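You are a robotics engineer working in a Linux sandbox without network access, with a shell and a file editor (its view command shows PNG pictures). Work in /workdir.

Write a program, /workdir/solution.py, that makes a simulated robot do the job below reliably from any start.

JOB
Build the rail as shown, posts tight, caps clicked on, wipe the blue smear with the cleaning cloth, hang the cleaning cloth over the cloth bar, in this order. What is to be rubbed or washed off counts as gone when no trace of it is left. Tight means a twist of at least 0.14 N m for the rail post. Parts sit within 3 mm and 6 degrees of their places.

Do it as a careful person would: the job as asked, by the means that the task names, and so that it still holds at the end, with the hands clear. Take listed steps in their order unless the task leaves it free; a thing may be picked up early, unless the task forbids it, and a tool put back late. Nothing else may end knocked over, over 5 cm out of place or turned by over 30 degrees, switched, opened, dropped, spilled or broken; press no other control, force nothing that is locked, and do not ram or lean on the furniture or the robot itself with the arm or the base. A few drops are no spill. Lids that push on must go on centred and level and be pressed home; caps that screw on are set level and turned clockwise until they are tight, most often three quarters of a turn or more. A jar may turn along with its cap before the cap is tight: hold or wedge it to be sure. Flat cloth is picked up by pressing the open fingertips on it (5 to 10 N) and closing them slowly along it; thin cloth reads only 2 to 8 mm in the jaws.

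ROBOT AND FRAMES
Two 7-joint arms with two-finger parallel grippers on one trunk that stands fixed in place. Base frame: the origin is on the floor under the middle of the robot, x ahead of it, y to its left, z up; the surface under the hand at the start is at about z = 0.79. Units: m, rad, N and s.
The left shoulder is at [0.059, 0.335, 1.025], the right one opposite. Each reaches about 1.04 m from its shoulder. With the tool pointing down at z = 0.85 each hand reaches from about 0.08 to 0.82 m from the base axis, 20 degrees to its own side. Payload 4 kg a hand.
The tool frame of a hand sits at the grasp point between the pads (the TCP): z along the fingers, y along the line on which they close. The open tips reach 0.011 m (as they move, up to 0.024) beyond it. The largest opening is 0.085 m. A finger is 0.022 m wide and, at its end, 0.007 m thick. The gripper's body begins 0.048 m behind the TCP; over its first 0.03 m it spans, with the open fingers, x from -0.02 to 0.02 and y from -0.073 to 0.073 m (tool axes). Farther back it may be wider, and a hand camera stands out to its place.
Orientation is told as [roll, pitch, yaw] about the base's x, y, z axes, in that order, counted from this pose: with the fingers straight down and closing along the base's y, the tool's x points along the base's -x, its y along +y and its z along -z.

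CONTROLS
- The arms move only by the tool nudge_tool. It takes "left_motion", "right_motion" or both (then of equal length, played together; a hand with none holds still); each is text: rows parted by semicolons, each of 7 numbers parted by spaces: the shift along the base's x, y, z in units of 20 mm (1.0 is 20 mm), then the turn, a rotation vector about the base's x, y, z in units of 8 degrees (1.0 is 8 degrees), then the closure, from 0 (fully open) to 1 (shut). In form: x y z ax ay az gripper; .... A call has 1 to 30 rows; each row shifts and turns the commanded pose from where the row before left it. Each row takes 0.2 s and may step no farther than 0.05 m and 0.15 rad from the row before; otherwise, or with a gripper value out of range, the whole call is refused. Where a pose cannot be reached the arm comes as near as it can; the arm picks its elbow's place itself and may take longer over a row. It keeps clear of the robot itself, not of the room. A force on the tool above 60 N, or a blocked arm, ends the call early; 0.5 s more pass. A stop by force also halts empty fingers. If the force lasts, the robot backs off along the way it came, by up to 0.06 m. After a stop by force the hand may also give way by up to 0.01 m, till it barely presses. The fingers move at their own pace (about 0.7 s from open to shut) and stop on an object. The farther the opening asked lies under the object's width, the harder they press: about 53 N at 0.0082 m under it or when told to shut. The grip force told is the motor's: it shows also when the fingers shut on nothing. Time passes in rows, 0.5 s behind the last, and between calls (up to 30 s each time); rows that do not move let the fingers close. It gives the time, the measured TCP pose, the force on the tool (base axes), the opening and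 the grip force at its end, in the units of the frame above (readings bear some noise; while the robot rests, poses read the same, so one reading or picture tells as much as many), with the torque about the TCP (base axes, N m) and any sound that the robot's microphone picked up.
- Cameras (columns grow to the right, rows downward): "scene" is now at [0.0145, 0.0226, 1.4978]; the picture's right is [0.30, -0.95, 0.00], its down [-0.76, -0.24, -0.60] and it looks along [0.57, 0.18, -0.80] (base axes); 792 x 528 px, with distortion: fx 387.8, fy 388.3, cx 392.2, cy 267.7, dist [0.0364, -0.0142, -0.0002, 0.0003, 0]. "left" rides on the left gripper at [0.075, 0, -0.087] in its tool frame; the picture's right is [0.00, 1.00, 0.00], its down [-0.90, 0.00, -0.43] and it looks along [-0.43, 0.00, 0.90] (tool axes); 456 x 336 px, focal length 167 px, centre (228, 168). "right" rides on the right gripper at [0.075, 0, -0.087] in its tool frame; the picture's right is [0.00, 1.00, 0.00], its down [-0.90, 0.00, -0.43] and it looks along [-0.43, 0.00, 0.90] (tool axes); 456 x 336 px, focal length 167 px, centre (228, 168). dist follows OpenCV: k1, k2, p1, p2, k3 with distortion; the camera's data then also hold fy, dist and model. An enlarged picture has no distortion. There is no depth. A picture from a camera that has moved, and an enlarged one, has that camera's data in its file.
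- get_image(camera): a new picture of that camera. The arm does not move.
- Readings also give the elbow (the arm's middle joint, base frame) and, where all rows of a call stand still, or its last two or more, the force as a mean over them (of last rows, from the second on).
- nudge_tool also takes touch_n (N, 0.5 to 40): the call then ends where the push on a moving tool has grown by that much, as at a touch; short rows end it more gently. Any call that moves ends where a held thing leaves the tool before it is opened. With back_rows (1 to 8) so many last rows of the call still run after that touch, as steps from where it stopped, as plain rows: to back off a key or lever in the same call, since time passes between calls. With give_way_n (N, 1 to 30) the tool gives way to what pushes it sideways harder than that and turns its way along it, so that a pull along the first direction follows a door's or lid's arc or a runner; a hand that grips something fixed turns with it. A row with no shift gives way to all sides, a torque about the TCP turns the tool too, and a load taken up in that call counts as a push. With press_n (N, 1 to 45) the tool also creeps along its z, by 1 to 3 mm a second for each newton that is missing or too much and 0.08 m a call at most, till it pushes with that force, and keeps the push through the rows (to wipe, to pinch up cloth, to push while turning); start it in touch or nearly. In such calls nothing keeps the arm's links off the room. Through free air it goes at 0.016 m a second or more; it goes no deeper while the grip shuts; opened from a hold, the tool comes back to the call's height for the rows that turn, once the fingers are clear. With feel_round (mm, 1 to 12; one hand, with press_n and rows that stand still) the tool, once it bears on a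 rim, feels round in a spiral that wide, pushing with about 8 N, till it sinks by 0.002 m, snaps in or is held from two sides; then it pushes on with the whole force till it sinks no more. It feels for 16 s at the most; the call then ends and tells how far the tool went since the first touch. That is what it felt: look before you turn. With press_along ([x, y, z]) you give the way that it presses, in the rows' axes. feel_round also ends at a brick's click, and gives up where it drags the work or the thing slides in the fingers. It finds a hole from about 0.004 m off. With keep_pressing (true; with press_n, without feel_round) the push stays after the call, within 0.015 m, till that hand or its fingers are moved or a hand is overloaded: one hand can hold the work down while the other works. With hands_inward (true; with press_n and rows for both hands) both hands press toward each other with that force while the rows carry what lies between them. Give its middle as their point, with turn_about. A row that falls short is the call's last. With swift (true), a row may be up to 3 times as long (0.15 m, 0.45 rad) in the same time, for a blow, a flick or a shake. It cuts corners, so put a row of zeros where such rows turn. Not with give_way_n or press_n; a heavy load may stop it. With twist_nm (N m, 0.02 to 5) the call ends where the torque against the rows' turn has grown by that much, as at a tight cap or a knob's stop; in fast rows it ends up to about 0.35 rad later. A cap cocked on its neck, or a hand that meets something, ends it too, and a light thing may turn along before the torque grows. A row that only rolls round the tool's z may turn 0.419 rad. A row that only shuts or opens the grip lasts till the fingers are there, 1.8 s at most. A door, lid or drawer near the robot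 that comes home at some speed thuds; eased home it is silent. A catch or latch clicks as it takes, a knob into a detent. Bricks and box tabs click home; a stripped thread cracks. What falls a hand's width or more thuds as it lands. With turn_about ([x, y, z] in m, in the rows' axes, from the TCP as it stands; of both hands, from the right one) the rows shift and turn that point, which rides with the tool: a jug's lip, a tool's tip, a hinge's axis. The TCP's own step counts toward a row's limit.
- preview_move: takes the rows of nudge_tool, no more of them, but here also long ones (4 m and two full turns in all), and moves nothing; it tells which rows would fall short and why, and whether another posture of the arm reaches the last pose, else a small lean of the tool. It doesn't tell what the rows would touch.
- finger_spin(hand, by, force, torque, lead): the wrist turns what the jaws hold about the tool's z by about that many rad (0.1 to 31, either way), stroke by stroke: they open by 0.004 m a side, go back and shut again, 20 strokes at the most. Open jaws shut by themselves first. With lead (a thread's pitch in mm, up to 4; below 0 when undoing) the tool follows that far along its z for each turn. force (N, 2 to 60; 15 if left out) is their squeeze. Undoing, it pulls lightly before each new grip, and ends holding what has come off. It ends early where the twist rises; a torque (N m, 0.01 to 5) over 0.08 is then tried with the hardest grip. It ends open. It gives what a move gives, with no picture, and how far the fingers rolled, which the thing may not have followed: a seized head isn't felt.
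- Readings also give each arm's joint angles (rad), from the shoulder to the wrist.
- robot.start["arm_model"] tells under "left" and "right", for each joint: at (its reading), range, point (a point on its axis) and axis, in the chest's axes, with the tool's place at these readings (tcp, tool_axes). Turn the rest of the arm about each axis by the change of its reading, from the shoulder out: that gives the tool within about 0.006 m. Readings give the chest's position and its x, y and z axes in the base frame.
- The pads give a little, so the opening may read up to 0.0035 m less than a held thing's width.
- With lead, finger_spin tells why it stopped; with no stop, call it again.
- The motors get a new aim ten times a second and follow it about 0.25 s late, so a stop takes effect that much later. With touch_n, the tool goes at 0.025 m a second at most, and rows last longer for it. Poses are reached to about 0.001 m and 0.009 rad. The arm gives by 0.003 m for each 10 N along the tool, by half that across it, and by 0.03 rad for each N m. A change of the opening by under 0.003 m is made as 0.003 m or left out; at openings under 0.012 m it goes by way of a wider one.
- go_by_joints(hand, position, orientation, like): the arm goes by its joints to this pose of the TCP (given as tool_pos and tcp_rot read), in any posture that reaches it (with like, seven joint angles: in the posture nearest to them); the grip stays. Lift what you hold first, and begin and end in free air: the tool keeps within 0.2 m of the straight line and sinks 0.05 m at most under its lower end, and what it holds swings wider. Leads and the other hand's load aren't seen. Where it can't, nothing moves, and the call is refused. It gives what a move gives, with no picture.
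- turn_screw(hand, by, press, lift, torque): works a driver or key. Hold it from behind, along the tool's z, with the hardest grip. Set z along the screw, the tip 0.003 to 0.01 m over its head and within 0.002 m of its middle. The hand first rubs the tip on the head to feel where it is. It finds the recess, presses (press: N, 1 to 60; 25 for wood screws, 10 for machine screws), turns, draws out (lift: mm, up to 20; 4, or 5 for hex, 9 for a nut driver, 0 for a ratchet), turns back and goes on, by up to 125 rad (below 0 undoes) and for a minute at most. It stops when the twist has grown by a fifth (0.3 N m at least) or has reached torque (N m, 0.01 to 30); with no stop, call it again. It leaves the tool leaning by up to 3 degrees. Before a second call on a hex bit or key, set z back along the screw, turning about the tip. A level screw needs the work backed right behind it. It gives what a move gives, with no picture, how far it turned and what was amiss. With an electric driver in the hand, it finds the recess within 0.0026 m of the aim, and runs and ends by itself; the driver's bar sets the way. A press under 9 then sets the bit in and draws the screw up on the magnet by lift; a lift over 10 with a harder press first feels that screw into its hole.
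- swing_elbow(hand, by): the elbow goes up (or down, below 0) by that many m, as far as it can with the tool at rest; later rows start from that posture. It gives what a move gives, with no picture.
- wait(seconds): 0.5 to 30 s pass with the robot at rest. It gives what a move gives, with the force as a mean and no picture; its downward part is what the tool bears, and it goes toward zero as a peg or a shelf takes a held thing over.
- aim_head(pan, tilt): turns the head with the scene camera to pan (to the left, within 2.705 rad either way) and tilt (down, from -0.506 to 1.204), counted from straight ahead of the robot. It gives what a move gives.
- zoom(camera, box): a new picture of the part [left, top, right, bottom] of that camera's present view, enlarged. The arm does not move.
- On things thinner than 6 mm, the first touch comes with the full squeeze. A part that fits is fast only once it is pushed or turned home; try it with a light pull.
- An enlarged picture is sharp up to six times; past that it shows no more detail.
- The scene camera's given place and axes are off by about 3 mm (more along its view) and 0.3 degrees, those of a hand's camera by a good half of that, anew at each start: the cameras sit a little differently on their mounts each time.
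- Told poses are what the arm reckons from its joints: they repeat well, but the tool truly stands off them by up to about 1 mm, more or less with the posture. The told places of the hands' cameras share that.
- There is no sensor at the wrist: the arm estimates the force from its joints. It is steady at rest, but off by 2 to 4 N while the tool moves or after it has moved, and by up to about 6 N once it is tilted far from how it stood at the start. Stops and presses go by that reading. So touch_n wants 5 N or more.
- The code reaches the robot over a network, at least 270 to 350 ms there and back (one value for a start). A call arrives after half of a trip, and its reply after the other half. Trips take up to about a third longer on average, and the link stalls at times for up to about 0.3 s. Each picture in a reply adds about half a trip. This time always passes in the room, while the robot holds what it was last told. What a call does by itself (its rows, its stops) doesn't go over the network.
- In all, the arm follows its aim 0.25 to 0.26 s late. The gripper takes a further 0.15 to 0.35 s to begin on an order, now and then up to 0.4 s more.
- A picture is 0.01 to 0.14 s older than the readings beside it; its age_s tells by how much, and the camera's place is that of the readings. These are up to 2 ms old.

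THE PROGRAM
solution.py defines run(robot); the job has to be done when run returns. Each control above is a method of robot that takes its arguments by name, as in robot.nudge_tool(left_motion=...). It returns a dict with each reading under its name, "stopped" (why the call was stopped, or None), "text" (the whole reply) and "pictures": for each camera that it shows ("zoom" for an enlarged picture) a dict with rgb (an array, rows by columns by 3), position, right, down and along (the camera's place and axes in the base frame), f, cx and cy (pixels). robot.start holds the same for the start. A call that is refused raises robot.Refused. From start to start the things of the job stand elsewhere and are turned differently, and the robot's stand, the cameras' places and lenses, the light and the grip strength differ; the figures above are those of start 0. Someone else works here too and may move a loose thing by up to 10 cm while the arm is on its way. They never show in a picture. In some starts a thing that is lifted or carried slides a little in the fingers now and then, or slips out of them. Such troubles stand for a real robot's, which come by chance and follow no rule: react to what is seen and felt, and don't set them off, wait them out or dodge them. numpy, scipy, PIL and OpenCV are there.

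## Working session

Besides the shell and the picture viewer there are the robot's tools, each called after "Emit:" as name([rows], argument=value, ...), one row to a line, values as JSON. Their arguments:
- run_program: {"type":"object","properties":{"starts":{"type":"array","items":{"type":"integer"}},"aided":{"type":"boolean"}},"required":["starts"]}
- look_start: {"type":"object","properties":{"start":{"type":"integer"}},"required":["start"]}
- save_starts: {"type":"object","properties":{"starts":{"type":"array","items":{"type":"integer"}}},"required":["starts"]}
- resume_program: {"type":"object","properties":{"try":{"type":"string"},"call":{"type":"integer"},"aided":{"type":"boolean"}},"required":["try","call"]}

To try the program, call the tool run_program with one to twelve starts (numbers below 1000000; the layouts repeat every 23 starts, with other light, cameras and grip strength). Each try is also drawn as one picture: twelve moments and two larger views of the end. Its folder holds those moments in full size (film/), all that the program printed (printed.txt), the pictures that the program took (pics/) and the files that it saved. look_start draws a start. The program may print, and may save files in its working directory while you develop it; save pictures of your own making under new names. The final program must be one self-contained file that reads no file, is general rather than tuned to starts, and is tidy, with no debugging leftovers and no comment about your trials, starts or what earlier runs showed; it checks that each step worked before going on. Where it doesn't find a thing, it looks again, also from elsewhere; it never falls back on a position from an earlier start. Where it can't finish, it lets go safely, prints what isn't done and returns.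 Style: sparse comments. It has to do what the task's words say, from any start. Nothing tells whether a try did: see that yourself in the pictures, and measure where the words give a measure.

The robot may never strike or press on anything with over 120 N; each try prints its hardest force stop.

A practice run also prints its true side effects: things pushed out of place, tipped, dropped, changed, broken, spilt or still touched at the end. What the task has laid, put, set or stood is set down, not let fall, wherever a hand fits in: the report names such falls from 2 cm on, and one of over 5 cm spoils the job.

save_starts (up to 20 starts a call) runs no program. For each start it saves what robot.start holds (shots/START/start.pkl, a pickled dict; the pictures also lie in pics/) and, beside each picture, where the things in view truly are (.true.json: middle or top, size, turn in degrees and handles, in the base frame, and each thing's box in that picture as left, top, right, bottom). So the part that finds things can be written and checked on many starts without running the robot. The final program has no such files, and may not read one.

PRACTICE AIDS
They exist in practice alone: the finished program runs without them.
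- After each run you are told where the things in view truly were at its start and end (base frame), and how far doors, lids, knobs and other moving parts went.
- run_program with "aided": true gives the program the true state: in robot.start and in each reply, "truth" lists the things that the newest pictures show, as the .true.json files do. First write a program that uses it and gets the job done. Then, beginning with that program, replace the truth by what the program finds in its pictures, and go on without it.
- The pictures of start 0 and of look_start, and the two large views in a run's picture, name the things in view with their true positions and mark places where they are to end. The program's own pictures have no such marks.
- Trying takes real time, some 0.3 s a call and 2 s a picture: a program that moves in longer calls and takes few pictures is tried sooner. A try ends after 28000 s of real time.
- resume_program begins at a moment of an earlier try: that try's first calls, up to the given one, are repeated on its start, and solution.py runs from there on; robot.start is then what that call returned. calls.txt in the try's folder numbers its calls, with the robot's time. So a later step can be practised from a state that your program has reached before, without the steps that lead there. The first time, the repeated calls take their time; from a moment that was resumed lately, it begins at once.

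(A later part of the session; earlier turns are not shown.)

```bash
cd /workdir && cat src/7_build.py
```

```text
# ---------------------------------------------------------------- building the rail

TOUCH = 6.0
POST_TORQUE = 0.25
# The tilts at which a cap comes to rest, best first, and from how far off it settles there.
CAP_RESTS = ((0.0, 0.7), (np.pi / 2, 0.2), (np.pi, 0.3))


def is_tipped(part):
    return part.shape is CAP and tilt_of(part.pose) > 0.13


class Builder:
    def __init__(self, place):
        self.place, self.rig = place, place.rig

    def entry_pose(self, part):
        """Where a part comes to rest before it is screwed or pressed home."""
        return shifted(self.place.foot @ part.seat, {POST: THREAD_LENGTH, CAP: 0.002}.get(part.shape, 0.0) * Z)

    def seats(self, part):
        return [(0.0, pose) for pose in twins(part.shape, self.entry_pose(part))]

    def cap_rests(self, rest, reach, hold):
        """Poses on the open board from which a cap so held settles at the tilt `rest`."""
        rests = []
        for lean in LEANS:
            up = attitude(0, lean)[2]
            miss = abs(angle_between(up, hold[:3, 2]) - rest)
            if miss > reach:
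                continue
            lowest = min((apply(hold, CAP.corners) @ up).min(), (hand_points(2 * CAP_RADIUS) @ up).min() - 0.0015)
            for (x, y), facing in itertools.product(OPEN_SPOTS, FACINGS[::2]):
                pose = frame(apply(self.place.board, (x, y, BOARD_THICK - lowest)), attitude(facing, lean)) @ hold
                awkward = 10 * abs(apart(pose[:3, 3], SHOULDER["left"]) - 0.43) + 40 * x ** 2 + 1 - pose[0, 2]
                rests.append((3 * miss + awkward, pose))
        return rests

    def ways_down(self, part):
        """Ways to set a part down, best first; each gives the (cost, pose) options for a hold."""
        if part.shape is CAP:
            return [partial(self.cap_rests, *rest) for rest in CAP_RESTS]
        poses = [part.pose]
        if part.shape is BAR and abs(part.pose[2, 2]) < 0.9:
            poses = [shifted(part.pose, 0.014 * Z) @ frame(axes=turn(roll * X)) for roll in (-0.8, -0.6, 0.6, 0.8)]
        return [lambda hold: [(3 - 3 * abs(pose[2, 2]), twin) for pose in poses for twin in twins(part.shape, pose)]]

    def choose_grip(self, part):
        """A grip that takes a part to its seat; failing that, one that leaves it handier or nearer upright."""
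        aims = [] if is_tipped(part) else [lambda hold: self.seats(part)]
        aims += self.ways_down(part) if part.shape in (CAP, BAR) else []
        on_its_side = part.shape is CAP and abs(tilt_of(part.pose) - np.pi / 2) < 0.3
        ways = [HANDLING[part.shape]] + [CAP_BY_FACES] * on_its_side + [TRAY_BY_WALL] * (part.shape is TRAY)
        obstacles = self.place.obstacles(part)
        for aim, how, side in itertools.product(aims, ways, SHOULDER):
            grip = plan_grip(side, how, part.pose, aim, obstacles)
            if grip is not None:
                return side, how, grip
        raise Stuck(f"no hand can get a grip on the {part.shape.name}")

    def pick(self, part):
        place, shape = self.place, part.shape
        side, how, grip = self.choose_grip(part)
        hand, hold = place.use(side), inverse(grip) @ part.pose
        hand.open_to(how.width + JAW_PLAY)
        place.travel(backed_off(shape, grip))
        views = self.rig.watch(side, shape, part.pose) or self.rig.look(side, apply(grip, 0.04 * X), 0.06)
        if shape in (TRAY, BAR):
            views += self.rig.watch("scene", shape, part.pose)
        found = fit(shape, part.pose, views, (0.002, 0.002, 0.0003, 0, 0, 0.005), blockers=place.things(part))
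        if found.quality < 0.8 * SURE or np.abs(found.pose - part.pose)[:3, 3].max() > 0.004:
            raise Setback(f"the {shape.name} is not where it was")
        grip = found.pose @ inverse(hold)
        if hand.follow(backed_off(shape, grip), grip, step=0.005, touch_n=TOUCH + 3):
            raise Setback(f"the fingers met something on their way to the {shape.name}")
        hand.settle(grip)
        hand.open_to(how.squeeze)
        if not hand.grips(how.width):
            raise Setback(f"the jaws did not close on the {shape.name}")
        hand.part, hand.hold = part, centred(how, inverse(hand.pose) @ found.pose)
        part.how, part.offers = how, 0
        hand.shift(0.035 * Z, step=0.007)

    def release_for(self, goals):
        hand = self.place.hand
        obstacles = self.place.obstacles(hand.part)
        return plan_release(hand.side, hand.part.how, hand.pose, hand.hold, goals, obstacles, limit=1.1)[1]

    def let_go(self):
        hand = self.place.hand
        part, hand.part = hand.part, None
        part.pose = hand.pose @ hand.hold
        hand.open_to(part.how.width + JAW_PLAY)
        hand.move(backed_off(part.shape, hand.pose), step=0.012)

    def put_down(self):
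        hand, part = self.place.hand, self.place.hand.part
        if part:
            release = self.release_for([(30 * rank + cost, pose) for rank, way in enumerate(self.ways_down(part))
                                        for cost, pose in way(hand.hold)])
            if release is None:
                raise Stuck(f"the {part.shape.name} can't be set down as it is held")
            self.place.travel(shifted(release, 0.03 * Z))
            hand.shift(-0.033 * Z, step=0.002, touch_n=TOUCH)
            self.let_go()

    def misfit(self, lift=0.0):
        """The tool pose that seats the held part, lifted so far, and how far the part's mouths are from there."""
        hand = self.place.hand
        seat = nearest_twin(hand.part.shape, self.entry_pose(hand.part), hand.pose @ hand.hold)
        goal, mouths = shifted(seat, lift * Z) @ inverse(hand.hold), apply(hand.hold, hand.part.how.mouths)
        return goal, apply(hand.pose, mouths) - apply(goal, mouths)

    def has_slid_on(self):
        self.place.measure_hold()
        miss, entry = self.misfit()[1], self.place.hand.part.how.entry
        return miss[:, 2].max() < min(0.55 * entry, 0.006) and np.abs(miss[:, :2]).max() < 0.004

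    def insert(self, part, release):
        hand, how = self.place.hand, part.how
        part.offers += 1
        self.place.travel(shifted(release, (how.entry + 0.022) * Z))
        for _ in range(4):
            self.place.measure_hold()
            hover, miss = self.misfit(how.entry + 0.005)
            if np.abs(miss).max() > 0.04 or strain(hand.side, hover) > 1.2:
                raise Setback(f"the {part.shape.name} is far from its seat")
            hand.move(shifted(hover, max(miss[:, 2].min(), 0) * Z), hover, step=0.008)
            if np.abs(miss).max() < 0.003:
                break
        aside = min(0.0008 * (part.offers - 1), 0.0016) * level(2.4 * part.offers)
        hand.settle(shifted(hover, aside), apply(hand.hold, how.mouths))
        snaps = self.rig.snaps
        hand.shift(-(how.entry + 0.011) * Z, step=0.001, touch_n=TOUCH)
        if not self.has_slid_on():
            if part.shape in (POST, CAP):
                hand.stand(press_n=10, feel_round=4, press_along=[0, 0, -1])
            if not self.has_slid_on():
                raise Setback(f"the {part.shape.name} did not slide onto its seat")
        self.let_go()
        part.seated, part.fast = True, part.shape in (TRAY, BAR) or (part.shape is CAP and self.rig.snaps > snaps)

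    def come_over(self, part, z, opening):
        """Bring an upright hand over a seated part, check the part, and give the pose on its axis at this height."""
        place = self.place
        hand = place.use_for(at_height(part.pose[:3, 3], z + 0.06))
        hand.open_to(FULL_OPENING / 2)
        place.travel(hand.upright(at_height(part.pose[:3, 3], max(z + 0.03, 1.05))))
        self.height_over_seat(part)
        hand.open_to(opening)
        return frame(at_height((place.foot @ part.seat)[:3, 3], z), hand.upright(hand.pose[:3, 3])[:3, :3])

    def height_over_seat(self, part):
        place = self.place
        views = self.rig.watch(place.hand.side, part.shape, part.pose)
        place.track_rail(part.pose[:3, 3])
        seat = place.foot @ part.seat
        found = fit(part.shape, frame(at_height(seat[:3, 3], part.pose[2, 3])),
                    views + self.rig.watch("scene", part.shape, part.pose), (0.001, 0.001, 0.003, 0.01, 0.01, 0),
                    seat, place.things(part))
        if found.quality < 0.8 * SURE:
            part.seated = False
            raise Setback(f"the {part.shape.name} is not on its seat")
        part.pose = found.pose
        return found.pose[2, 3] - seat[2, 3]

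    def tighten(self, post):
        opening = 2 * POST_RADIUS + JAW_PLAY
        grip = self.come_over(post, post.pose[2, 3] + POST_BODY - 0.009, opening)
        hand = self.place.hand
        over = frame(at_height(grip[:3, 3], hand.pose[2, 3]), grip[:3, :3])
        if hand.follow(over, grip, step=0.005, touch_n=TOUCH + 3):
            raise Setback("the fingers met something on their way to the rail post")
        hand.settle(grip)
        stopped = None
        for _ in range(4):
            stopped = stopped or self.rig.call("finger_spin", hand=hand.side, by=31, force=20, torque=POST_TORQUE,
                                               lead=THREAD_PITCH)["stopped"]
        hand.stand()
        above = at_height(grip[:3, 3], 1.05)
        hand.move(frame(above, hand.pose[:3, :3]), hand.upright(above), step=0.015)
        if self.height_over_seat(post) > THREAD_LENGTH / 2 or "torque asked" not in (stopped or ""):
            raise Setback("the rail post is not screwed home")
        post.fast = True

    def click(self, cap):
        hover = self.come_over(cap, cap.pose[2, 3] + CAP_HEIGHT / 2 + tip_reach(0) + 0.006, 0.0)
        hand, snaps = self.place.hand, self.rig.snaps
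        hand.move(hover, step=0.01)
        hand.settle(hover)
        hand.shift(-0.014 * Z, step=0.002, touch_n=TOUCH)
        for force in (30, 45):
            if self.rig.snaps == snaps:
                hand.stand(10, press_n=force)
        hand.move(shifted(hover, 0.03 * Z), step=0.01)
        if self.height_over_seat(cap) > 0.001 and self.rig.snaps == snaps:
            raise Setback("the end cap did not click")
        cap.fast = True

    def advance(self, part):
        """Do the next thing that this part needs."""
        place = self.place
        if place.hand.part:
            release = self.release_for(self.seats(part))
            if release is None or is_tipped(part) or part.offers >= 5 or place.rail_lost:
                self.put_down()
            else:
                self.insert(part, release)
        elif place.rail_lost:
            place.look_afresh()
            place.find_rail()
        elif part.seated:
            (self.tighten if part.shape is POST else self.click)(part)
        else:
            place.locate(part)
            if part.shape is CAP:
                axes = turn(heading(part.pose[:3, 2]) * Z) @ turn(tilt_of(part.pose) * is_tipped(part) * Y)
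                part.pose = frame(part.pose[:3, 3], axes)
            self.pick(part)

    def recover(self):
        """After a setback, get the hand clear and find out whether and how it still holds its part."""
        hand, part = self.place.hand, self.place.hand.part
        is_under_way = part and apart((hand.pose @ hand.hold)[:3, 3], part.pose[:3, 3]) > 0.005
        if hand.has_slipped() and part.shape is POST and is_under_way:
            part.how, hand.hold = POST_BY_PIN, frame(0.012 * Z - 0.192 * hand.hold[:3, 2], hand.hold[:3, :3])
        if hand.has_slipped():
            part.pose, hand.part = None, None
            self.rig.call("wait", seconds=2)
        if not hand.part:
            hand.open_to(hand.opening + JAW_PLAY)
            hand.shift(-0.04 * hand.pose[:3, 2] * (hand.pose[2, 3] < 1.05))
            return
        if clearance(self.place.obstacles(part), apply(hand.pose @ hand.hold, part.shape.corners)) < 0.015:
            hand.shift(0.03 * Z)
        self.place.measure_hold(at_seat=False)

    def build(self):
        for part in self.place.parts:
            persist(lambda: self.advance(part), lambda: part.fast, self.recover, tries=24)
```

View /workdir/runs/039_start241/film.png

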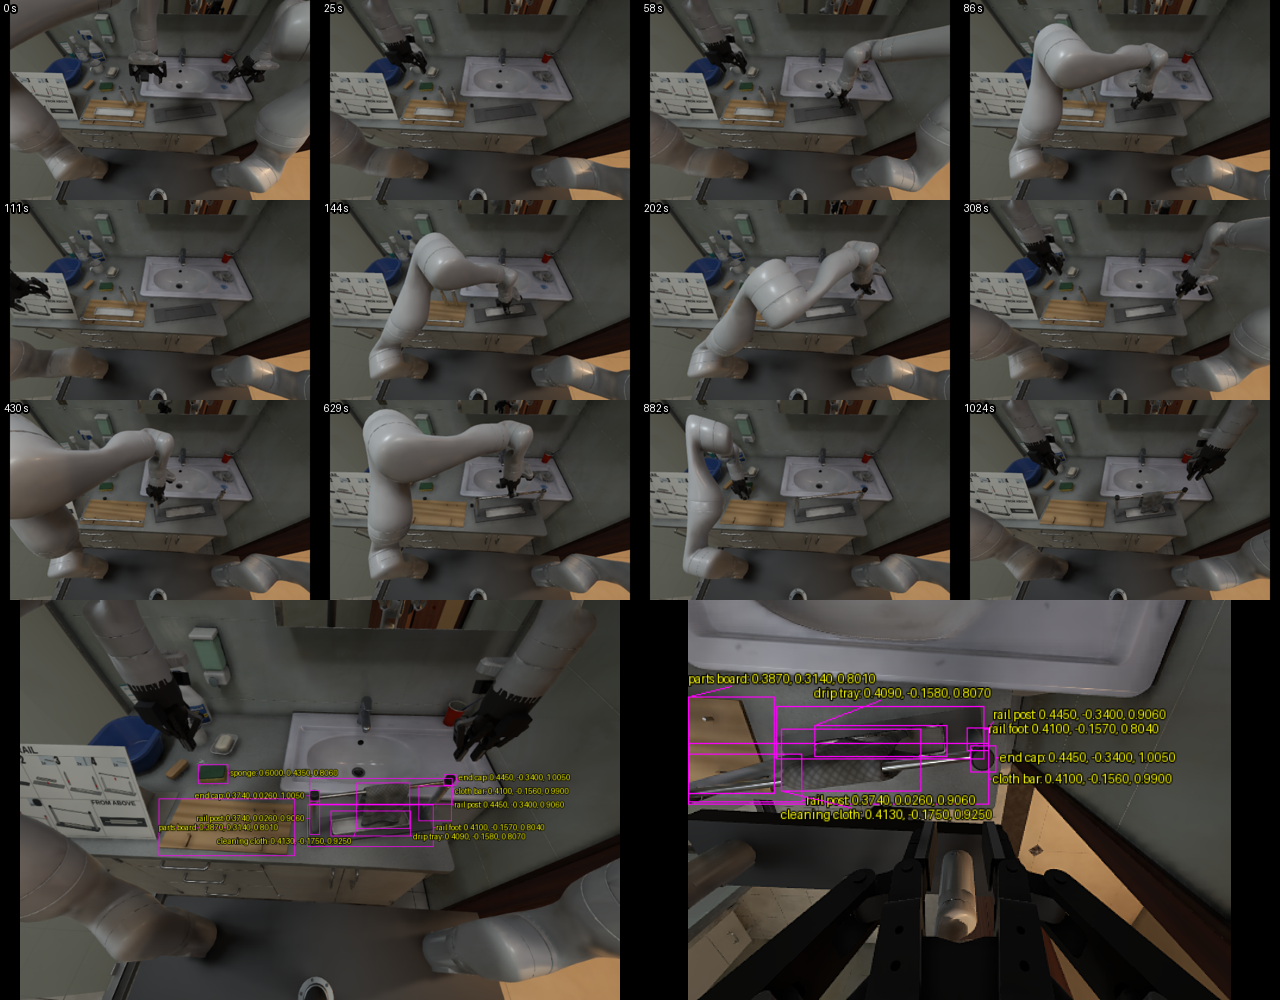

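```bash
cd /workdir && cat src/[1-9]*.py | cmp - solution.py && echo same; grep -n "open(\|pickle\|truth\|import os\|savez\|imwrite\|print(" solution.py; md5sum solution.py; ls runs | tail -4; cp solution.py solution_039.py
```

```text
same
1839:        print(f"Stopped: {setback}. Not done: {', '.join(to_do)}.")
1841:        print("The rail is built, the smear is wiped off and the cloth hangs over the bar.")
917173372ceab17caa11414e6ada3925  solution.py
037_start234
038_start234
039_start238
039_start241
```

Emit:
run_program(starts=[4601,4603,4605,4607,4609,4611,4613,4615,4617,4619,4621,4622])

```text
start 4601: the program ran to its end; ended at 930 s after 480 calls; force stops 0; side effects: none; picture: runs/040_start4601/film.png
truly, at the start (base frame, m): rail foot middle [0.402, -0.063, 0.804], turned 94.0 degrees; cloth bar middle [0.321, 0.407, 0.814], turned -89.0 degrees; drip tray middle [0.385, 0.408, 0.807], turned -89.0 degrees; rail post middle [0.451, 0.34, 0.899], turned -89.0 degrees; end cap middle [0.497, 0.553, 0.802], turned -94.0 degrees; rail post middle [0.452, 0.27, 0.899], turned -89.0 degrees; end cap middle [0.494, 0.426, 0.803], turned -96.0 degrees; cleaning cloth middle [0.764, -0.401, 0.808], its own corners [[0.797, -0.413, 0.801], [0.784, -0.437, 0.812], [0.721, -0.425, 0.81], [0.714, -0.412, 0.798]], 15% lying open; blue smear middle [0.655, -0.385, 0.794], turned -90.0 degrees; parts board middle [0.391, 0.409, 0.801], turned -89.0 degrees; sponge middle [0.6, 0.535, 0.806]
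truly, at the end (base frame, m): rail foot middle [0.401, -0.062, 0.804], turned 94.0 degrees; cloth bar middle [0.401, -0.061, 0.99], turned -87.0 degrees; drip tray middle [0.401, -0.061, 0.807], turned -86.0 degrees; rail post middle [0.389, 0.124, 0.906], turned -114.0 degrees; end cap middle [0.389, 0.124, 1.005], turned -133.0 degrees; rail post middle [0.413, -0.247, 0.906], turned -144.0 degrees; end cap middle [0.413, -0.247, 1.005], turned -117.0 degrees; cleaning cloth middle [0.401, -0.065, 0.925], its own corners [[0.396, -0.032, 0.843], [0.392, -0.047, 0.838], [0.39, -0.114, 0.847], [0.422, -0.105, 0.842]], 6% lying open; parts board middle [0.391, 0.409, 0.801], turned -89.0 degrees; sponge middle [0.6, 0.535, 0.806]
truly, parts that move: top drawer slides from 0 (shut) to 420 (open) mm: 0 at the start, 0 to 0 on the way, 0 at the end; middle drawer slides from 0 (shut) to 420 (open) mm: 0 at the start, 0 to 0 on the way, 0 at the end; flip plug turns from 0 (shut) to 90 (open) degrees: 90 at the start, 90 to 90 on the way, 90 at the end; right cupboard door turns from 0 (shut) to 100 (open) degrees: 0 at the start, 0 to 0 on the way, 0 at the end; shower door slides from 0 (shut) to 680 (open) mm: 465 at the start, 465 to 465 on the way, 465 at the end; tap lever turns from 0 (shut) to 24 (open) degrees: -0 at the start, -0 to -0 on the way, -0 at the end
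The rail is built, the smear is wiped off and the cloth hangs over the bar.

start 4603: the program ran to its end; ended at 894 s after 457 calls; force stops 0; side effects: none; picture: runs/040_start4603/film.png
truly, at the start (base frame, m): rail foot middle [0.45, -0.102, 0.804], turned -71.0 degrees; cloth bar middle [0.388, 0.354, 0.814], turned -88.0 degrees; drip tray middle [0.452, 0.356, 0.807], turned -88.0 degrees; rail post middle [0.518, 0.288, 0.899], turned -88.0 degrees; end cap middle [0.559, 0.176, 0.806], turned 98.0 degrees; rail post middle [0.521, 0.218, 0.899], turned -88.0 degrees; end cap middle [0.561, 0.376, 0.803], turned -45.0 degrees; cleaning cloth middle [0.814, -0.451, 0.808], its own corners [[0.847, -0.463, 0.801], [0.834, -0.487, 0.812], [0.771, -0.475, 0.81], [0.764, -0.461, 0.798]], 15% lying open; blue smear middle [0.705, -0.435, 0.794], turned -90.0 degrees; parts board middle [0.458, 0.356, 0.801], turned -88.0 degrees
truly, at the end (base frame, m): rail foot middle [0.45, -0.102, 0.804], turned -71.0 degrees; cloth bar middle [0.45, -0.102, 0.99], turned -71.0 degrees; drip tray middle [0.45, -0.102, 0.807], turned -71.0 degrees; rail post middle [0.389, 0.074, 0.906], turned -115.0 degrees; end cap middle [0.389, 0.074, 1.005], turned 70.0 degrees; rail post middle [0.511, -0.277, 0.906], turned -160.0 degrees; end cap middle [0.511, -0.277, 1.005], turned 0.0 degrees; cleaning cloth middle [0.448, -0.099, 0.925], its own corners [[0.432, -0.066, 0.846], [0.436, -0.087, 0.836], [0.451, -0.153, 0.849], [0.476, -0.127, 0.843]], 6% lying open; blue smear middle [0.705, -0.435, 0.794], turned -90.0 degrees; parts board middle [0.458, 0.356, 0.801], turned -88.0 degrees; sponge middle [0.65, 0.485, 0.806]
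truly, parts that move: right mirror door turns from 0 (shut) to 105 (open) degrees: 0 at the start, 0 to 0 on the way, 0 at the end; top drawer slides from 0 (shut) to 420 (open) mm: 0 at the start, 0 to 0 on the way, 0 at the end; middle drawer slides from 0 (shut) to 420 (open) mm: 0 at the start, 0 to 0 on the way, 0 at the end; flip plug turns from 0 (shut) to 90 (open) degrees: 90 at the start, 90 to 90 on the way, 90 at the end; right cupboard door turns from 0 (shut) to 100 (open) degrees: 0 at the start, 0 to 0 on the way, 0 at the end; tap lever turns from 0 (shut) to 24 (open) degrees: -0 at the start, -0 to -0 on the way, -0 at the end; tap swivel turns from -45 (shut) to 45 (open) degrees: -0 at the start, -0 to -0 on the way, -0 at the end
The rail is built, the smear is wiped off and the cloth hangs over the bar.

start 4605: the program ran to its end; ended at 875 s after 442 calls; force stops 0; side effects: none; picture: runs/040_start4605/film.png
truly, at the start (base frame, m): rail foot middle [0.457, -0.122, 0.804], turned 97.0 degrees; cloth bar middle [0.38, 0.36, 0.814], turned -90.0 degrees; drip tray middle [0.444, 0.36, 0.807], turned -90.0 degrees; rail post middle [0.508, 0.29, 0.899], turned -90.0 degrees; end cap middle [0.562, 0.321, 0.798], turned -141.0 degrees; rail post middle [0.508, 0.22, 0.899], turned -90.0 degrees; end cap middle [0.465, 0.192, 0.806], turned 167.0 degrees; cleaning cloth middle [0.814, -0.451, 0.808], its own corners [[0.847, -0.463, 0.801], [0.834, -0.487, 0.812], [0.771, -0.475, 0.81], [0.764, -0.461, 0.798]], 15% lying open; blue smear middle [0.705, -0.435, 0.794], turned -90.0 degrees; parts board middle [0.45, 0.36, 0.801], turned -90.0 degrees
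truly, at the end (base frame, m): rail foot middle [0.456, -0.122, 0.804], turned 97.0 degrees; cloth bar middle [0.457, -0.122, 0.99], turned -83.0 degrees; drip tray middle [0.457, -0.122, 0.807], turned -83.0 degrees; rail post middle [0.434, 0.063, 0.906], turned -111.0 degrees; end cap middle [0.479, -0.306, 1.005], turned 22.0 degrees; rail post middle [0.479, -0.306, 0.906], turned -170.0 degrees; end cap middle [0.434, 0.063, 1.005], turned 155.0 degrees; cleaning cloth middle [0.457, -0.129, 0.925], its own corners [[0.449, -0.095, 0.843], [0.45, -0.111, 0.839], [0.45, -0.181, 0.849], [0.479, -0.165, 0.842]], 6% lying open; blue smear middle [0.705, -0.435, 0.794], turned -90.0 degrees; parts board middle [0.45, 0.36, 0.801], turned -90.0 degrees; sponge middle [0.65, 0.485, 0.806]
truly, parts that move: right mirror door turns from 0 (shut) to 105 (open) degrees: 0 at the start, 0 to 0 on the way, 0 at the end; top drawer slides from 0 (shut) to 420 (open) mm: 0 at the start, 0 to 0 on the way, 0 at the end; middle drawer slides from 0 (shut) to 420 (open) mm: 0 at the start, 0 to 0 on the way, 0 at the end; flip plug turns from 0 (shut) to 90 (open) degrees: 90 at the start, 90 to 90 on the way, 90 at the end; right cupboard door turns from 0 (shut) to 100 (open) degrees: 0 at the start, 0 to 0 on the way, 0 at the end; left cupboard door turns from 0 (shut) to 100 (open) degrees: 0 at the start, 0 to 0 on the way, 0 at the end; tap lever turns from 0 (shut) to 24 (open) degrees: -0 at the start, -0 to -0 on the way, -0 at the end
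The rail is built, the smear is wiped off and the cloth hangs over the bar.

start 4607: the program ran to its end; ended at 890 s after 440 calls; force stops 0; side effects: none; picture: runs/040_start4607/film.png
truly, at the start (base frame, m): rail foot middle [0.463, -0.01, 0.804], turned -102.0 degrees; cloth bar middle [0.38, 0.46, 0.814], turned -90.0 degrees; drip tray middle [0.444, 0.46, 0.807], turned -90.0 degrees; rail post middle [0.508, 0.39, 0.899], turned -90.0 degrees; end cap middle [0.339, 0.411, 0.798], turned 114.0 degrees; rail post middle [0.508, 0.32, 0.899], turned -90.0 degrees; end cap middle [0.481, 0.246, 0.803], turned -71.0 degrees; cleaning cloth middle [0.814, -0.351, 0.808], its own corners [[0.847, -0.363, 0.801], [0.834, -0.387, 0.812], [0.771, -0.375, 0.81], [0.764, -0.361, 0.798]], 15% lying open; blue smear middle [0.705, -0.335, 0.794], turned -90.0 degrees; parts board middle [0.45, 0.46, 0.801], turned -90.0 degrees
truly, at the end (base frame, m): rail foot middle [0.463, -0.01, 0.804], turned -102.0 degrees; cloth bar middle [0.463, -0.01, 0.99], turned -102.0 degrees; drip tray middle [0.463, -0.011, 0.807], turned -102.0 degrees; rail post middle [0.502, 0.172, 0.906], turned -111.0 degrees; end cap middle [0.502, 0.172, 1.005], turned 165.0 degrees; rail post middle [0.424, -0.192, 0.906], turned -140.0 degrees; end cap middle [0.424, -0.192, 1.005], turned -111.0 degrees; cleaning cloth middle [0.461, -0.02, 0.925], its own corners [[0.464, 0.017, 0.846], [0.457, -0.004, 0.837], [0.437, -0.068, 0.847], [0.47, -0.06, 0.843]], 6% lying open; blue smear middle [0.705, -0.335, 0.794], turned -90.0 degrees; parts board middle [0.45, 0.46, 0.801], turned -90.0 degrees
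truly, parts that move: top drawer slides from 0 (shut) to 420 (open) mm: 0 at the start, 0 to 0 on the way, 0 at the end; flip plug turns from 0 (shut) to 90 (open) degrees: 90 at the start, 90 to 90 on the way, 90 at the end; right cupboard door turns from 0 (shut) to 100 (open) degrees: 0 at the start, 0 to 0 on the way, 0 at the end; middle drawer slides from 0 (shut) to 420 (open) mm: 0 at the start, 0 to 0 on the way, 0 at the end; left cupboard door turns from 0 (shut) to 100 (open) degrees: 0 at the start, 0 to 0 on the way, 0 at the end; tap lever turns from 0 (shut) to 24 (open) degrees: -0 at the start, -0 to -0 on the way, -0 at the end; right mirror door turns from 0 (shut) to 105 (open) degrees: 0 at the start, 0 to 0 on the way, 0 at the end
The rail is built, the smear is wiped off and the cloth hangs over the bar.

start 4609: the program ran to its end; ended at 962 s after 541 calls; force stops 0; side effects: none; picture: runs/040_start4609/film.png
truly, at the start (base frame, m): rail foot middle [0.389, -0.057, 0.804], turned -94.0 degrees; cloth bar middle [0.33, 0.41, 0.814], turned -90.0 degrees; drip tray middle [0.394, 0.41, 0.807], turned -90.0 degrees; rail post middle [0.458, 0.34, 0.899], turned -90.0 degrees; end cap middle [0.452, 0.561, 0.806], turned 96.0 degrees; rail post middle [0.458, 0.27, 0.899], turned -90.0 degrees; end cap middle [0.514, 0.475, 0.798], turned -31.0 degrees; cleaning cloth middle [0.764, -0.401, 0.808], its own corners [[0.797, -0.413, 0.801], [0.784, -0.437, 0.812], [0.721, -0.425, 0.81], [0.714, -0.412, 0.798]], 15% lying open; blue smear middle [0.655, -0.385, 0.794], turned -90.0 degrees; parts board middle [0.4, 0.41, 0.801], turned -90.0 degrees
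truly, at the end (base frame, m): rail foot middle [0.389, -0.057, 0.804], turned -94.0 degrees; cloth bar middle [0.389, -0.057, 0.99], turned -94.0 degrees; drip tray middle [0.389, -0.057, 0.807], turned -94.0 degrees; rail post middle [0.403, 0.129, 0.906], turned -124.0 degrees; end cap middle [0.376, -0.242, 1.005], turned -26.0 degrees; rail post middle [0.376, -0.242, 0.906], turned -130.0 degrees; end cap middle [0.403, 0.129, 1.005], turned -65.0 degrees; cleaning cloth middle [0.388, -0.062, 0.924], its own corners [[0.387, -0.025, 0.841], [0.383, -0.042, 0.84], [0.371, -0.113, 0.85], [0.403, -0.102, 0.84]], 6% lying open; blue smear middle [0.655, -0.385, 0.794], turned -90.0 degrees; parts board middle [0.4, 0.41, 0.801], turned -90.0 degrees; sponge middle [0.6, 0.535, 0.806]
truly, parts that move: top drawer slides from 0 (shut) to 420 (open) mm: 0 at the start, 0 to 0 on the way, 0 at the end; middle drawer slides from 0 (shut) to 420 (open) mm: 0 at the start, 0 to 0 on the way, 0 at the end; right cupboard door turns from 0 (shut) to 100 (open) degrees: 0 at the start, 0 to 0 on the way, 0 at the end; flip plug turns from 0 (shut) to 90 (open) degrees: 90 at the start, 90 to 90 on the way, 90 at the end; left cupboard door turns from 0 (shut) to 100 (open) degrees: 0 at the start, 0 to 0 on the way, 0 at the end; tap lever turns from 0 (shut) to 24 (open) degrees: -0 at the start, -0 to -0 on the way, -0 at the end
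The rail is built, the smear is wiped off and the cloth hangs over the bar.

start 4611: the program ran to its end; ended at 1087 s after 553 calls; force stops 0; side effects: none; picture: runs/040_start4611/film.png
truly, at the start (base frame, m): rail foot middle [0.41, -0.157, 0.804], turned -79.0 degrees; cloth bar middle [0.317, 0.315, 0.814], turned -91.0 degrees; drip tray middle [0.381, 0.314, 0.807], turned -91.0 degrees; rail post middle [0.445, 0.243, 0.899], turned -91.0 degrees; end cap middle [0.492, 0.417, 0.803], turned -1.0 degrees; rail post middle [0.444, 0.173, 0.899], turned -91.0 degrees; end cap middle [0.452, 0.07, 0.798], turned -132.0 degrees; cleaning cloth middle [0.764, -0.501, 0.808], its own corners [[0.797, -0.513, 0.801], [0.784, -0.537, 0.812], [0.721, -0.525, 0.81], [0.714, -0.512, 0.798]], 15% lying open; blue smear middle [0.655, -0.485, 0.794], turned -90.0 degrees; parts board middle [0.387, 0.314, 0.801], turned -91.0 degrees
truly, at the end (base frame, m): rail foot middle [0.409, -0.157, 0.804], turned -79.0 degrees; cloth bar middle [0.409, -0.157, 0.99], turned -79.0 degrees; drip tray middle [0.41, -0.157, 0.807], turned -79.0 degrees; rail post middle [0.374, 0.026, 0.906], turned -122.0 degrees; end cap middle [0.374, 0.026, 1.005], turned -38.0 degrees; rail post middle [0.445, -0.339, 0.906], turned -152.0 degrees; end cap middle [0.445, -0.339, 1.005], turned 27.0 degrees; cleaning cloth middle [0.41, -0.164, 0.925], its own corners [[0.4, -0.127, 0.844], [0.398, -0.149, 0.838], [0.405, -0.214, 0.849], [0.432, -0.2, 0.841]], 6% lying open; blue smear middle [0.655, -0.485, 0.794], turned -90.0 degrees; parts board middle [0.387, 0.314, 0.801], turned -91.0 degrees; sponge middle [0.6, 0.435, 0.806]
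truly, parts that move: right mirror door turns from 0 (shut) to 105 (open) degrees: 0 at the start, 0 to 0 on the way, 0 at the end; top drawer slides from 0 (shut) to 420 (open) mm: 0 at the start, 0 to 0 on the way, 0 at the end; flip plug turns from 0 (shut) to 90 (open) degrees: 90 at the start, 90 to 90 on the way, 90 at the end; right cupboard door turns from 0 (shut) to 100 (open) degrees: 0 at the start, 0 to 0 on the way, 0 at the end; middle drawer slides from 0 (shut) to 420 (open) mm: 0 at the start, 0 to 0 on the way, 0 at the end; left cupboard door turns from 0 (shut) to 100 (open) degrees: 0 at the start, 0 to 0 on the way, 0 at the end; tap lever turns from 0 (shut) to 24 (open) degrees: -0 at the start, -0 to -0 on the way, -0 at the end
The rail is built, the smear is wiped off and the cloth hangs over the bar.

start 4613: the program ran to its end; ended at 885 s after 460 calls; force stops 0; side effects: none; picture: runs/040_start4613/film.png
truly, at the start (base frame, m): rail foot middle [0.386, -0.073, 0.804], turned -105.0 degrees; cloth bar middle [0.333, 0.411, 0.814], turned -91.0 degrees; drip tray middle [0.397, 0.41, 0.807], turned -91.0 degrees; rail post middle [0.46, 0.339, 0.899], turned -91.0 degrees; end cap middle [0.49, 0.222, 0.806], turned -10.0 degrees; rail post middle [0.459, 0.269, 0.899], turned -91.0 degrees; end cap middle [0.391, 0.247, 0.806], turned -80.0 degrees; cleaning cloth middle [0.764, -0.401, 0.808], its own corners [[0.797, -0.413, 0.801], [0.784, -0.437, 0.812], [0.721, -0.425, 0.81], [0.714, -0.412, 0.798]], 15% lying open; blue smear middle [0.655, -0.385, 0.794], turned -90.0 degrees; parts board middle [0.403, 0.41, 0.801], turned -91.0 degrees
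truly, at the end (base frame, m): rail foot middle [0.386, -0.073, 0.804], turned -105.0 degrees; cloth bar middle [0.386, -0.072, 0.99], turned -105.0 degrees; drip tray middle [0.386, -0.072, 0.807], turned -105.0 degrees; rail post middle [0.433, 0.107, 0.906], turned -117.0 degrees; end cap middle [0.433, 0.107, 1.005], turned -22.0 degrees; rail post middle [0.339, -0.253, 0.906], turned -136.0 degrees; end cap middle [0.339, -0.253, 1.005], turned -83.0 degrees; cleaning cloth middle [0.386, -0.073, 0.925], its own corners [[0.392, -0.034, 0.842], [0.384, -0.056, 0.84], [0.361, -0.121, 0.852], [0.393, -0.112, 0.838]], 6% lying open; blue smear middle [0.655, -0.385, 0.794], turned -90.0 degrees; parts board middle [0.403, 0.41, 0.801], turned -91.0 degrees; sponge middle [0.6, 0.535, 0.806]
truly, parts that move: right mirror door turns from 0 (shut) to 105 (open) degrees: 0 at the start, 0 to 0 on the way, 0 at the end; top drawer slides from 0 (shut) to 420 (open) mm: 0 at the start, 0 to 0 on the way, 0 at the end; left cupboard door turns from 0 (shut) to 100 (open) degrees: 0 at the start, 0 to 0 on the way, 0 at the end; right cupboard door turns from 0 (shut) to 100 (open) degrees: 0 at the start, 0 to 0 on the way, 0 at the end; middle drawer slides from 0 (shut) to 420 (open) mm: 0 at the start, 0 to 0 on the way, 0 at the end; tap lever turns from 0 (shut) to 24 (open) degrees: -0 at the start, -0 to -0 on the way, -0 at the end; flip plug turns from 0 (shut) to 90 (open) degrees: 90 at the start, 90 to 90 on the way, 90 at the end
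The rail is built, the smear is wiped off and the cloth hangs over the bar.

start 4615: the program ran to its end; ended at 878 s after 453 calls; force stops 0; side effects: none; picture: runs/040_start4615/film.png
truly, at the start (base frame, m): rail foot middle [0.34, -0.016, 0.804], turned 67.0 degrees; cloth bar middle [0.275, 0.455, 0.814], turned -89.0 degrees; drip tray middle [0.339, 0.457, 0.807], turned -89.0 degrees; rail post middle [0.404, 0.389, 0.899], turned -89.0 degrees; end cap middle [0.42, 0.452, 0.806], turned -120.0 degrees; rail post middle [0.406, 0.319, 0.899], turned -89.0 degrees; end cap middle [0.452, 0.28, 0.803], turned 128.0 degrees; cleaning cloth middle [0.714, -0.351, 0.808], its own corners [[0.747, -0.363, 0.801], [0.734, -0.387, 0.812], [0.671, -0.375, 0.81], [0.664, -0.361, 0.798]], 15% lying open; blue smear middle [0.605, -0.335, 0.794], turned -90.0 degrees; parts board middle [0.345, 0.457, 0.801], turned -89.0 degrees
truly, at the end (base frame, m): rail foot middle [0.339, -0.016, 0.804], turned 67.0 degrees; cloth bar middle [0.338, -0.016, 0.99], turned -113.0 degrees; drip tray middle [0.339, -0.016, 0.807], turned -112.0 degrees; rail post middle [0.411, 0.155, 0.906], turned -125.0 degrees; end cap middle [0.268, -0.188, 1.005], turned 150.0 degrees; rail post middle [0.268, -0.188, 0.906], turned -155.0 degrees; end cap middle [0.411, 0.155, 1.005], turned 46.0 degrees; cleaning cloth middle [0.34, -0.013, 0.925], its own corners [[0.35, 0.025, 0.842], [0.34, 0.003, 0.84], [0.306, -0.055, 0.851], [0.339, -0.054, 0.838]], 6% lying open; blue smear middle [0.605, -0.335, 0.794], turned -90.0 degrees; parts board middle [0.345, 0.457, 0.801], turned -89.0 degrees; sponge middle [0.55, 0.585, 0.806]
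truly, parts that move: top drawer slides from 0 (shut) to 420 (open) mm: 0 at the start, 0 to 0 on the way, 0 at the end; middle drawer slides from 0 (shut) to 420 (open) mm: 0 at the start, 0 to 0 on the way, 0 at the end; right cupboard door turns from 0 (shut) to 100 (open) degrees: 0 at the start, 0 to 0 on the way, 0 at the end; flip plug turns from 0 (shut) to 90 (open) degrees: 90 at the start, 90 to 90 on the way, 90 at the end; left cupboard door turns from 0 (shut) to 100 (open) degrees: 0 at the start, 0 to 0 on the way, 0 at the end; tap lever turns from 0 (shut) to 24 (open) degrees: -0 at the start, -0 to -0 on the way, -0 at the end; tap swivel turns from -45 (shut) to 45 (open) degrees: -0 at the start, -0 to -0 on the way, -0 at the end
The rail is built, the smear is wiped off and the cloth hangs over the bar.

start 4617: the program ran to its end; ended at 929 s after 454 calls; force stops 0; side effects: none; picture: runs/040_start4617/film.png
truly, at the start (base frame, m): rail foot middle [0.513, 0.053, 0.804], turned -80.0 degrees; cloth bar middle [0.419, 0.508, 0.814], turned -88.0 degrees; drip tray middle [0.483, 0.509, 0.807], turned -88.0 degrees; rail post middle [0.549, 0.441, 0.899], turned -88.0 degrees; end cap middle [0.556, 0.609, 0.806], turned -68.0 degrees; rail post middle [0.551, 0.371, 0.899], turned -88.0 degrees; end cap middle [0.557, 0.499, 0.806], turned 62.0 degrees; cleaning cloth middle [0.864, -0.301, 0.808], its own corners [[0.897, -0.313, 0.801], [0.884, -0.337, 0.812], [0.821, -0.325, 0.81], [0.814, -0.312, 0.798]], 15% lying open; blue smear middle [0.755, -0.285, 0.794], turned -90.0 degrees; parts board middle [0.489, 0.51, 0.801], turned -88.0 degrees
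truly, at the end (base frame, m): rail foot middle [0.513, 0.053, 0.804], turned -80.0 degrees; cloth bar middle [0.513, 0.053, 0.99], turned -81.0 degrees; drip tray middle [0.513, 0.054, 0.807], turned -81.0 degrees; rail post middle [0.482, 0.236, 0.906], turned -109.0 degrees; end cap middle [0.544, -0.131, 1.005], turned -146.0 degrees; rail post middle [0.544, -0.131, 0.906], turned -140.0 degrees; end cap middle [0.482, 0.236, 1.005], turned 37.0 degrees; cleaning cloth middle [0.515, 0.043, 0.924], its own corners [[0.505, 0.074, 0.838], [0.502, 0.062, 0.843], [0.505, -0.005, 0.852], [0.539, 0.005, 0.839]], 6% lying open; blue smear middle [0.755, -0.285, 0.794], turned -90.0 degrees; parts board middle [0.489, 0.51, 0.801], turned -88.0 degrees
truly, parts that move: top drawer slides from 0 (shut) to 420 (open) mm: 0 at the start, 0 to 0 on the way, 0 at the end; middle drawer slides from 0 (shut) to 420 (open) mm: 0 at the start, 0 to 0 on the way, 0 at the end; flip plug turns from 0 (shut) to 90 (open) degrees: 90 at the start, 90 to 90 on the way, 90 at the end; right cupboard door turns from 0 (shut) to 100 (open) degrees: 0 at the start, 0 to 0 on the way, 0 at the end; tap lever turns from 0 (shut) to 24 (open) degrees: -0 at the start, -0 to -0 on the way, -0 at the end; right mirror door turns from 0 (shut) to 105 (open) degrees: 0 at the start, 0 to 0 on the way, 0 at the end
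The rail is built, the smear is wiped off and the cloth hangs over the bar.

start 4619: the program ran to its end; ended at 906 s after 433 calls; force stops 0; side effects: none; picture: runs/040_start4619/film.png
truly, at the start (base frame, m): rail foot middle [0.419, -0.016, 0.804], turned 84.0 degrees; cloth bar middle [0.319, 0.46, 0.814], turned -88.0 degrees; drip tray middle [0.383, 0.461, 0.807], turned -88.0 degrees; rail post middle [0.449, 0.393, 0.899], turned -88.0 degrees; end cap middle [0.499, 0.462, 0.798], turned 164.0 degrees; rail post middle [0.451, 0.323, 0.899], turned -88.0 degrees; end cap middle [0.454, 0.616, 0.806], turned 133.0 degrees; cleaning cloth middle [0.764, -0.351, 0.808], its own corners [[0.797, -0.363, 0.801], [0.784, -0.387, 0.812], [0.721, -0.375, 0.81], [0.714, -0.362, 0.798]], 15% lying open; blue smear middle [0.655, -0.335, 0.794], turned -90.0 degrees; parts board middle [0.389, 0.462, 0.801], turned -88.0 degrees; sponge middle [0.6, 0.585, 0.806]
truly, at the end (base frame, m): rail foot middle [0.419, -0.016, 0.804], turned 84.0 degrees; cloth bar middle [0.419, -0.017, 0.99], turned -96.0 degrees; drip tray middle [0.419, -0.017, 0.807], turned -96.0 degrees; rail post middle [0.439, 0.169, 0.906], turned -109.0 degrees; end cap middle [0.439, 0.169, 1.005], turned -138.0 degrees; rail post middle [0.399, -0.201, 0.906], turned -140.0 degrees; end cap middle [0.399, -0.201, 1.005], turned 24.0 degrees; cleaning cloth middle [0.418, -0.024, 0.933], its own corners [[0.429, 0.006, 0.859], [0.418, -0.015, 0.997], [0.43, -0.006, 0.901], [0.438, -0.066, 0.861]], 7% lying open; parts board middle [0.389, 0.462, 0.801], turned -88.0 degrees
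truly, parts that move: right mirror door turns from 0 (shut) to 105 (open) degrees: 0 at the start, 0 to 0 on the way, 0 at the end; top drawer slides from 0 (shut) to 420 (open) mm: 0 at the start, 0 to 0 on the way, 0 at the end; flip plug turns from 0 (shut) to 90 (open) degrees: 90 at the start, 90 to 90 on the way, 90 at the end; right cupboard door turns from 0 (shut) to 100 (open) degrees: 0 at the start, 0 to 0 on the way, 0 at the end; middle drawer slides from 0 (shut) to 420 (open) mm: 0 at the start, 0 to 0 on the way, 0 at the end; tap lever turns from 0 (shut) to 24 (open) degrees: -0 at the start, -0 to -0 on the way, -0 at the end
The rail is built, the smear is wiped off and the cloth hangs over the bar.

start 4621: the program ran to its end; ended at 895 s after 459 calls; force stops 0; side effects: none; picture: runs/040_start4621/film.png
truly, at the start (base frame, m): rail foot middle [0.406, -0.039, 0.804], turned -80.0 degrees; cloth bar middle [0.329, 0.41, 0.814], turned -89.0 degrees; drip tray middle [0.393, 0.412, 0.807], turned -89.0 degrees; rail post middle [0.459, 0.343, 0.899], turned -89.0 degrees; end cap middle [0.482, 0.465, 0.806], turned -6.0 degrees; rail post middle [0.46, 0.273, 0.899], turned -89.0 degrees; cleaning cloth middle [0.764, -0.401, 0.808], its own corners [[0.797, -0.413, 0.801], [0.784, -0.437, 0.812], [0.721, -0.425, 0.81], [0.714, -0.412, 0.798]], 15% lying open; blue smear middle [0.655, -0.385, 0.794], turned -90.0 degrees; parts board middle [0.399, 0.412, 0.801], turned -89.0 degrees
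truly, at the end (base frame, m): rail foot middle [0.406, -0.039, 0.804], turned -80.0 degrees; cloth bar middle [0.406, -0.039, 0.99], turned -81.0 degrees; drip tray middle [0.406, -0.039, 0.807], turned -81.0 degrees; rail post middle [0.375, 0.144, 0.906], turned -123.0 degrees; end cap middle [0.437, -0.223, 1.005], turned -5.0 degrees; rail post middle [0.437, -0.223, 0.906], turned -139.0 degrees; end cap middle [0.375, 0.144, 1.005], turned -156.0 degrees; cleaning cloth middle [0.405, -0.035, 0.925], its own corners [[0.395, 0.001, 0.843], [0.395, -0.02, 0.839], [0.399, -0.085, 0.85], [0.426, -0.072, 0.84]], 6% lying open; blue smear middle [0.655, -0.385, 0.794], turned -90.0 degrees; parts board middle [0.399, 0.412, 0.801], turned -89.0 degrees; sponge middle [0.6, 0.535, 0.806]
truly, parts that move: right mirror door turns from 0 (shut) to 105 (open) degrees: 0 at the start, 0 to 0 on the way, 0 at the end; top drawer slides from 0 (shut) to 420 (open) mm: 0 at the start, 0 to 0 on the way, 0 at the end; flip plug turns from 0 (shut) to 90 (open) degrees: 90 at the start, 90 to 90 on the way, 90 at the end; right cupboard door turns from 0 (shut) to 100 (open) degrees: 0 at the start, 0 to 0 on the way, 0 at the end; middle drawer slides from 0 (shut) to 420 (open) mm: 0 at the start, 0 to 0 on the way, 0 at the end; shower door slides from 0 (shut) to 680 (open) mm: 465 at the start, 465 to 465 on the way, 465 at the end; tap lever turns from 0 (shut) to 24 (open) degrees: -0 at the start, -0 to -0 on the way, -0 at the end
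The rail is built, the smear is wiped off and the cloth hangs over the bar.

start 4622: the program ran to its end; ended at 955 s after 500 calls; force stops 0; side effects: none; picture: runs/040_start4622/film.png
truly, at the start (base frame, m): rail foot middle [0.502, -0.012, 0.804], turned -91.0 degrees; cloth bar middle [0.421, 0.455, 0.814], turned -88.0 degrees; drip tray middle [0.485, 0.457, 0.807], turned -88.0 degrees; rail post middle [0.551, 0.389, 0.899], turned -88.0 degrees; end cap middle [0.554, 0.534, 0.806], turned -103.0 degrees; rail post middle [0.553, 0.319, 0.899], turned -88.0 degrees; end cap middle [0.583, 0.246, 0.803], turned -24.0 degrees; cleaning cloth middle [0.864, -0.351, 0.808], its own corners [[0.897, -0.363, 0.801], [0.884, -0.387, 0.812], [0.821, -0.375, 0.81], [0.814, -0.361, 0.798]], 15% lying open; blue smear middle [0.755, -0.335, 0.794], turned -90.0 degrees; parts board middle [0.491, 0.457, 0.801], turned -88.0 degrees
truly, at the end (base frame, m): rail foot middle [0.502, -0.013, 0.804], turned -91.0 degrees; cloth bar middle [0.502, -0.013, 0.99], turned -91.0 degrees; drip tray middle [0.502, -0.013, 0.807], turned -91.0 degrees; rail post middle [0.505, 0.173, 0.906], turned -104.0 degrees; end cap middle [0.499, -0.199, 1.005], turned 156.0 degrees; rail post middle [0.499, -0.199, 0.906], turned -135.0 degrees; end cap middle [0.505, 0.173, 1.005], turned 3.0 degrees; cleaning cloth middle [0.502, -0.025, 0.925], its own corners [[0.497, 0.011, 0.842], [0.494, -0.008, 0.839], [0.488, -0.075, 0.85], [0.519, -0.063, 0.84]], 6% lying open; blue smear middle [0.755, -0.335, 0.794], turned -90.0 degrees; parts board middle [0.491, 0.457, 0.801], turned -88.0 degrees
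truly, parts that move: top drawer slides from 0 (shut) to 420 (open) mm: 0 at the start, 0 to 0 on the way, 0 at the end; middle drawer slides from 0 (shut) to 420 (open) mm: 0 at the start, 0 to 0 on the way, 0 at the end; flip plug turns from 0 (shut) to 90 (open) degrees: 90 at the start, 90 to 90 on the way, 90 at the end; right cupboard door turns from 0 (shut) to 100 (open) degrees: 0 at the start, 0 to 0 on the way, 0 at the end; left cupboard door turns from 0 (shut) to 100 (open) degrees: 0 at the start, 0 to 0 on the way, 0 at the end; tap lever turns from 0 (shut) to 24 (open) degrees: -0 at the start, -0 to -0 on the way, -0 at the end; right mirror door turns from 0 (shut) to 105 (open) degrees: 0 at the start, 0 to 0 on the way, 0 at the end
The rail is built, the smear is wiped off and the cloth hangs over the bar.
```

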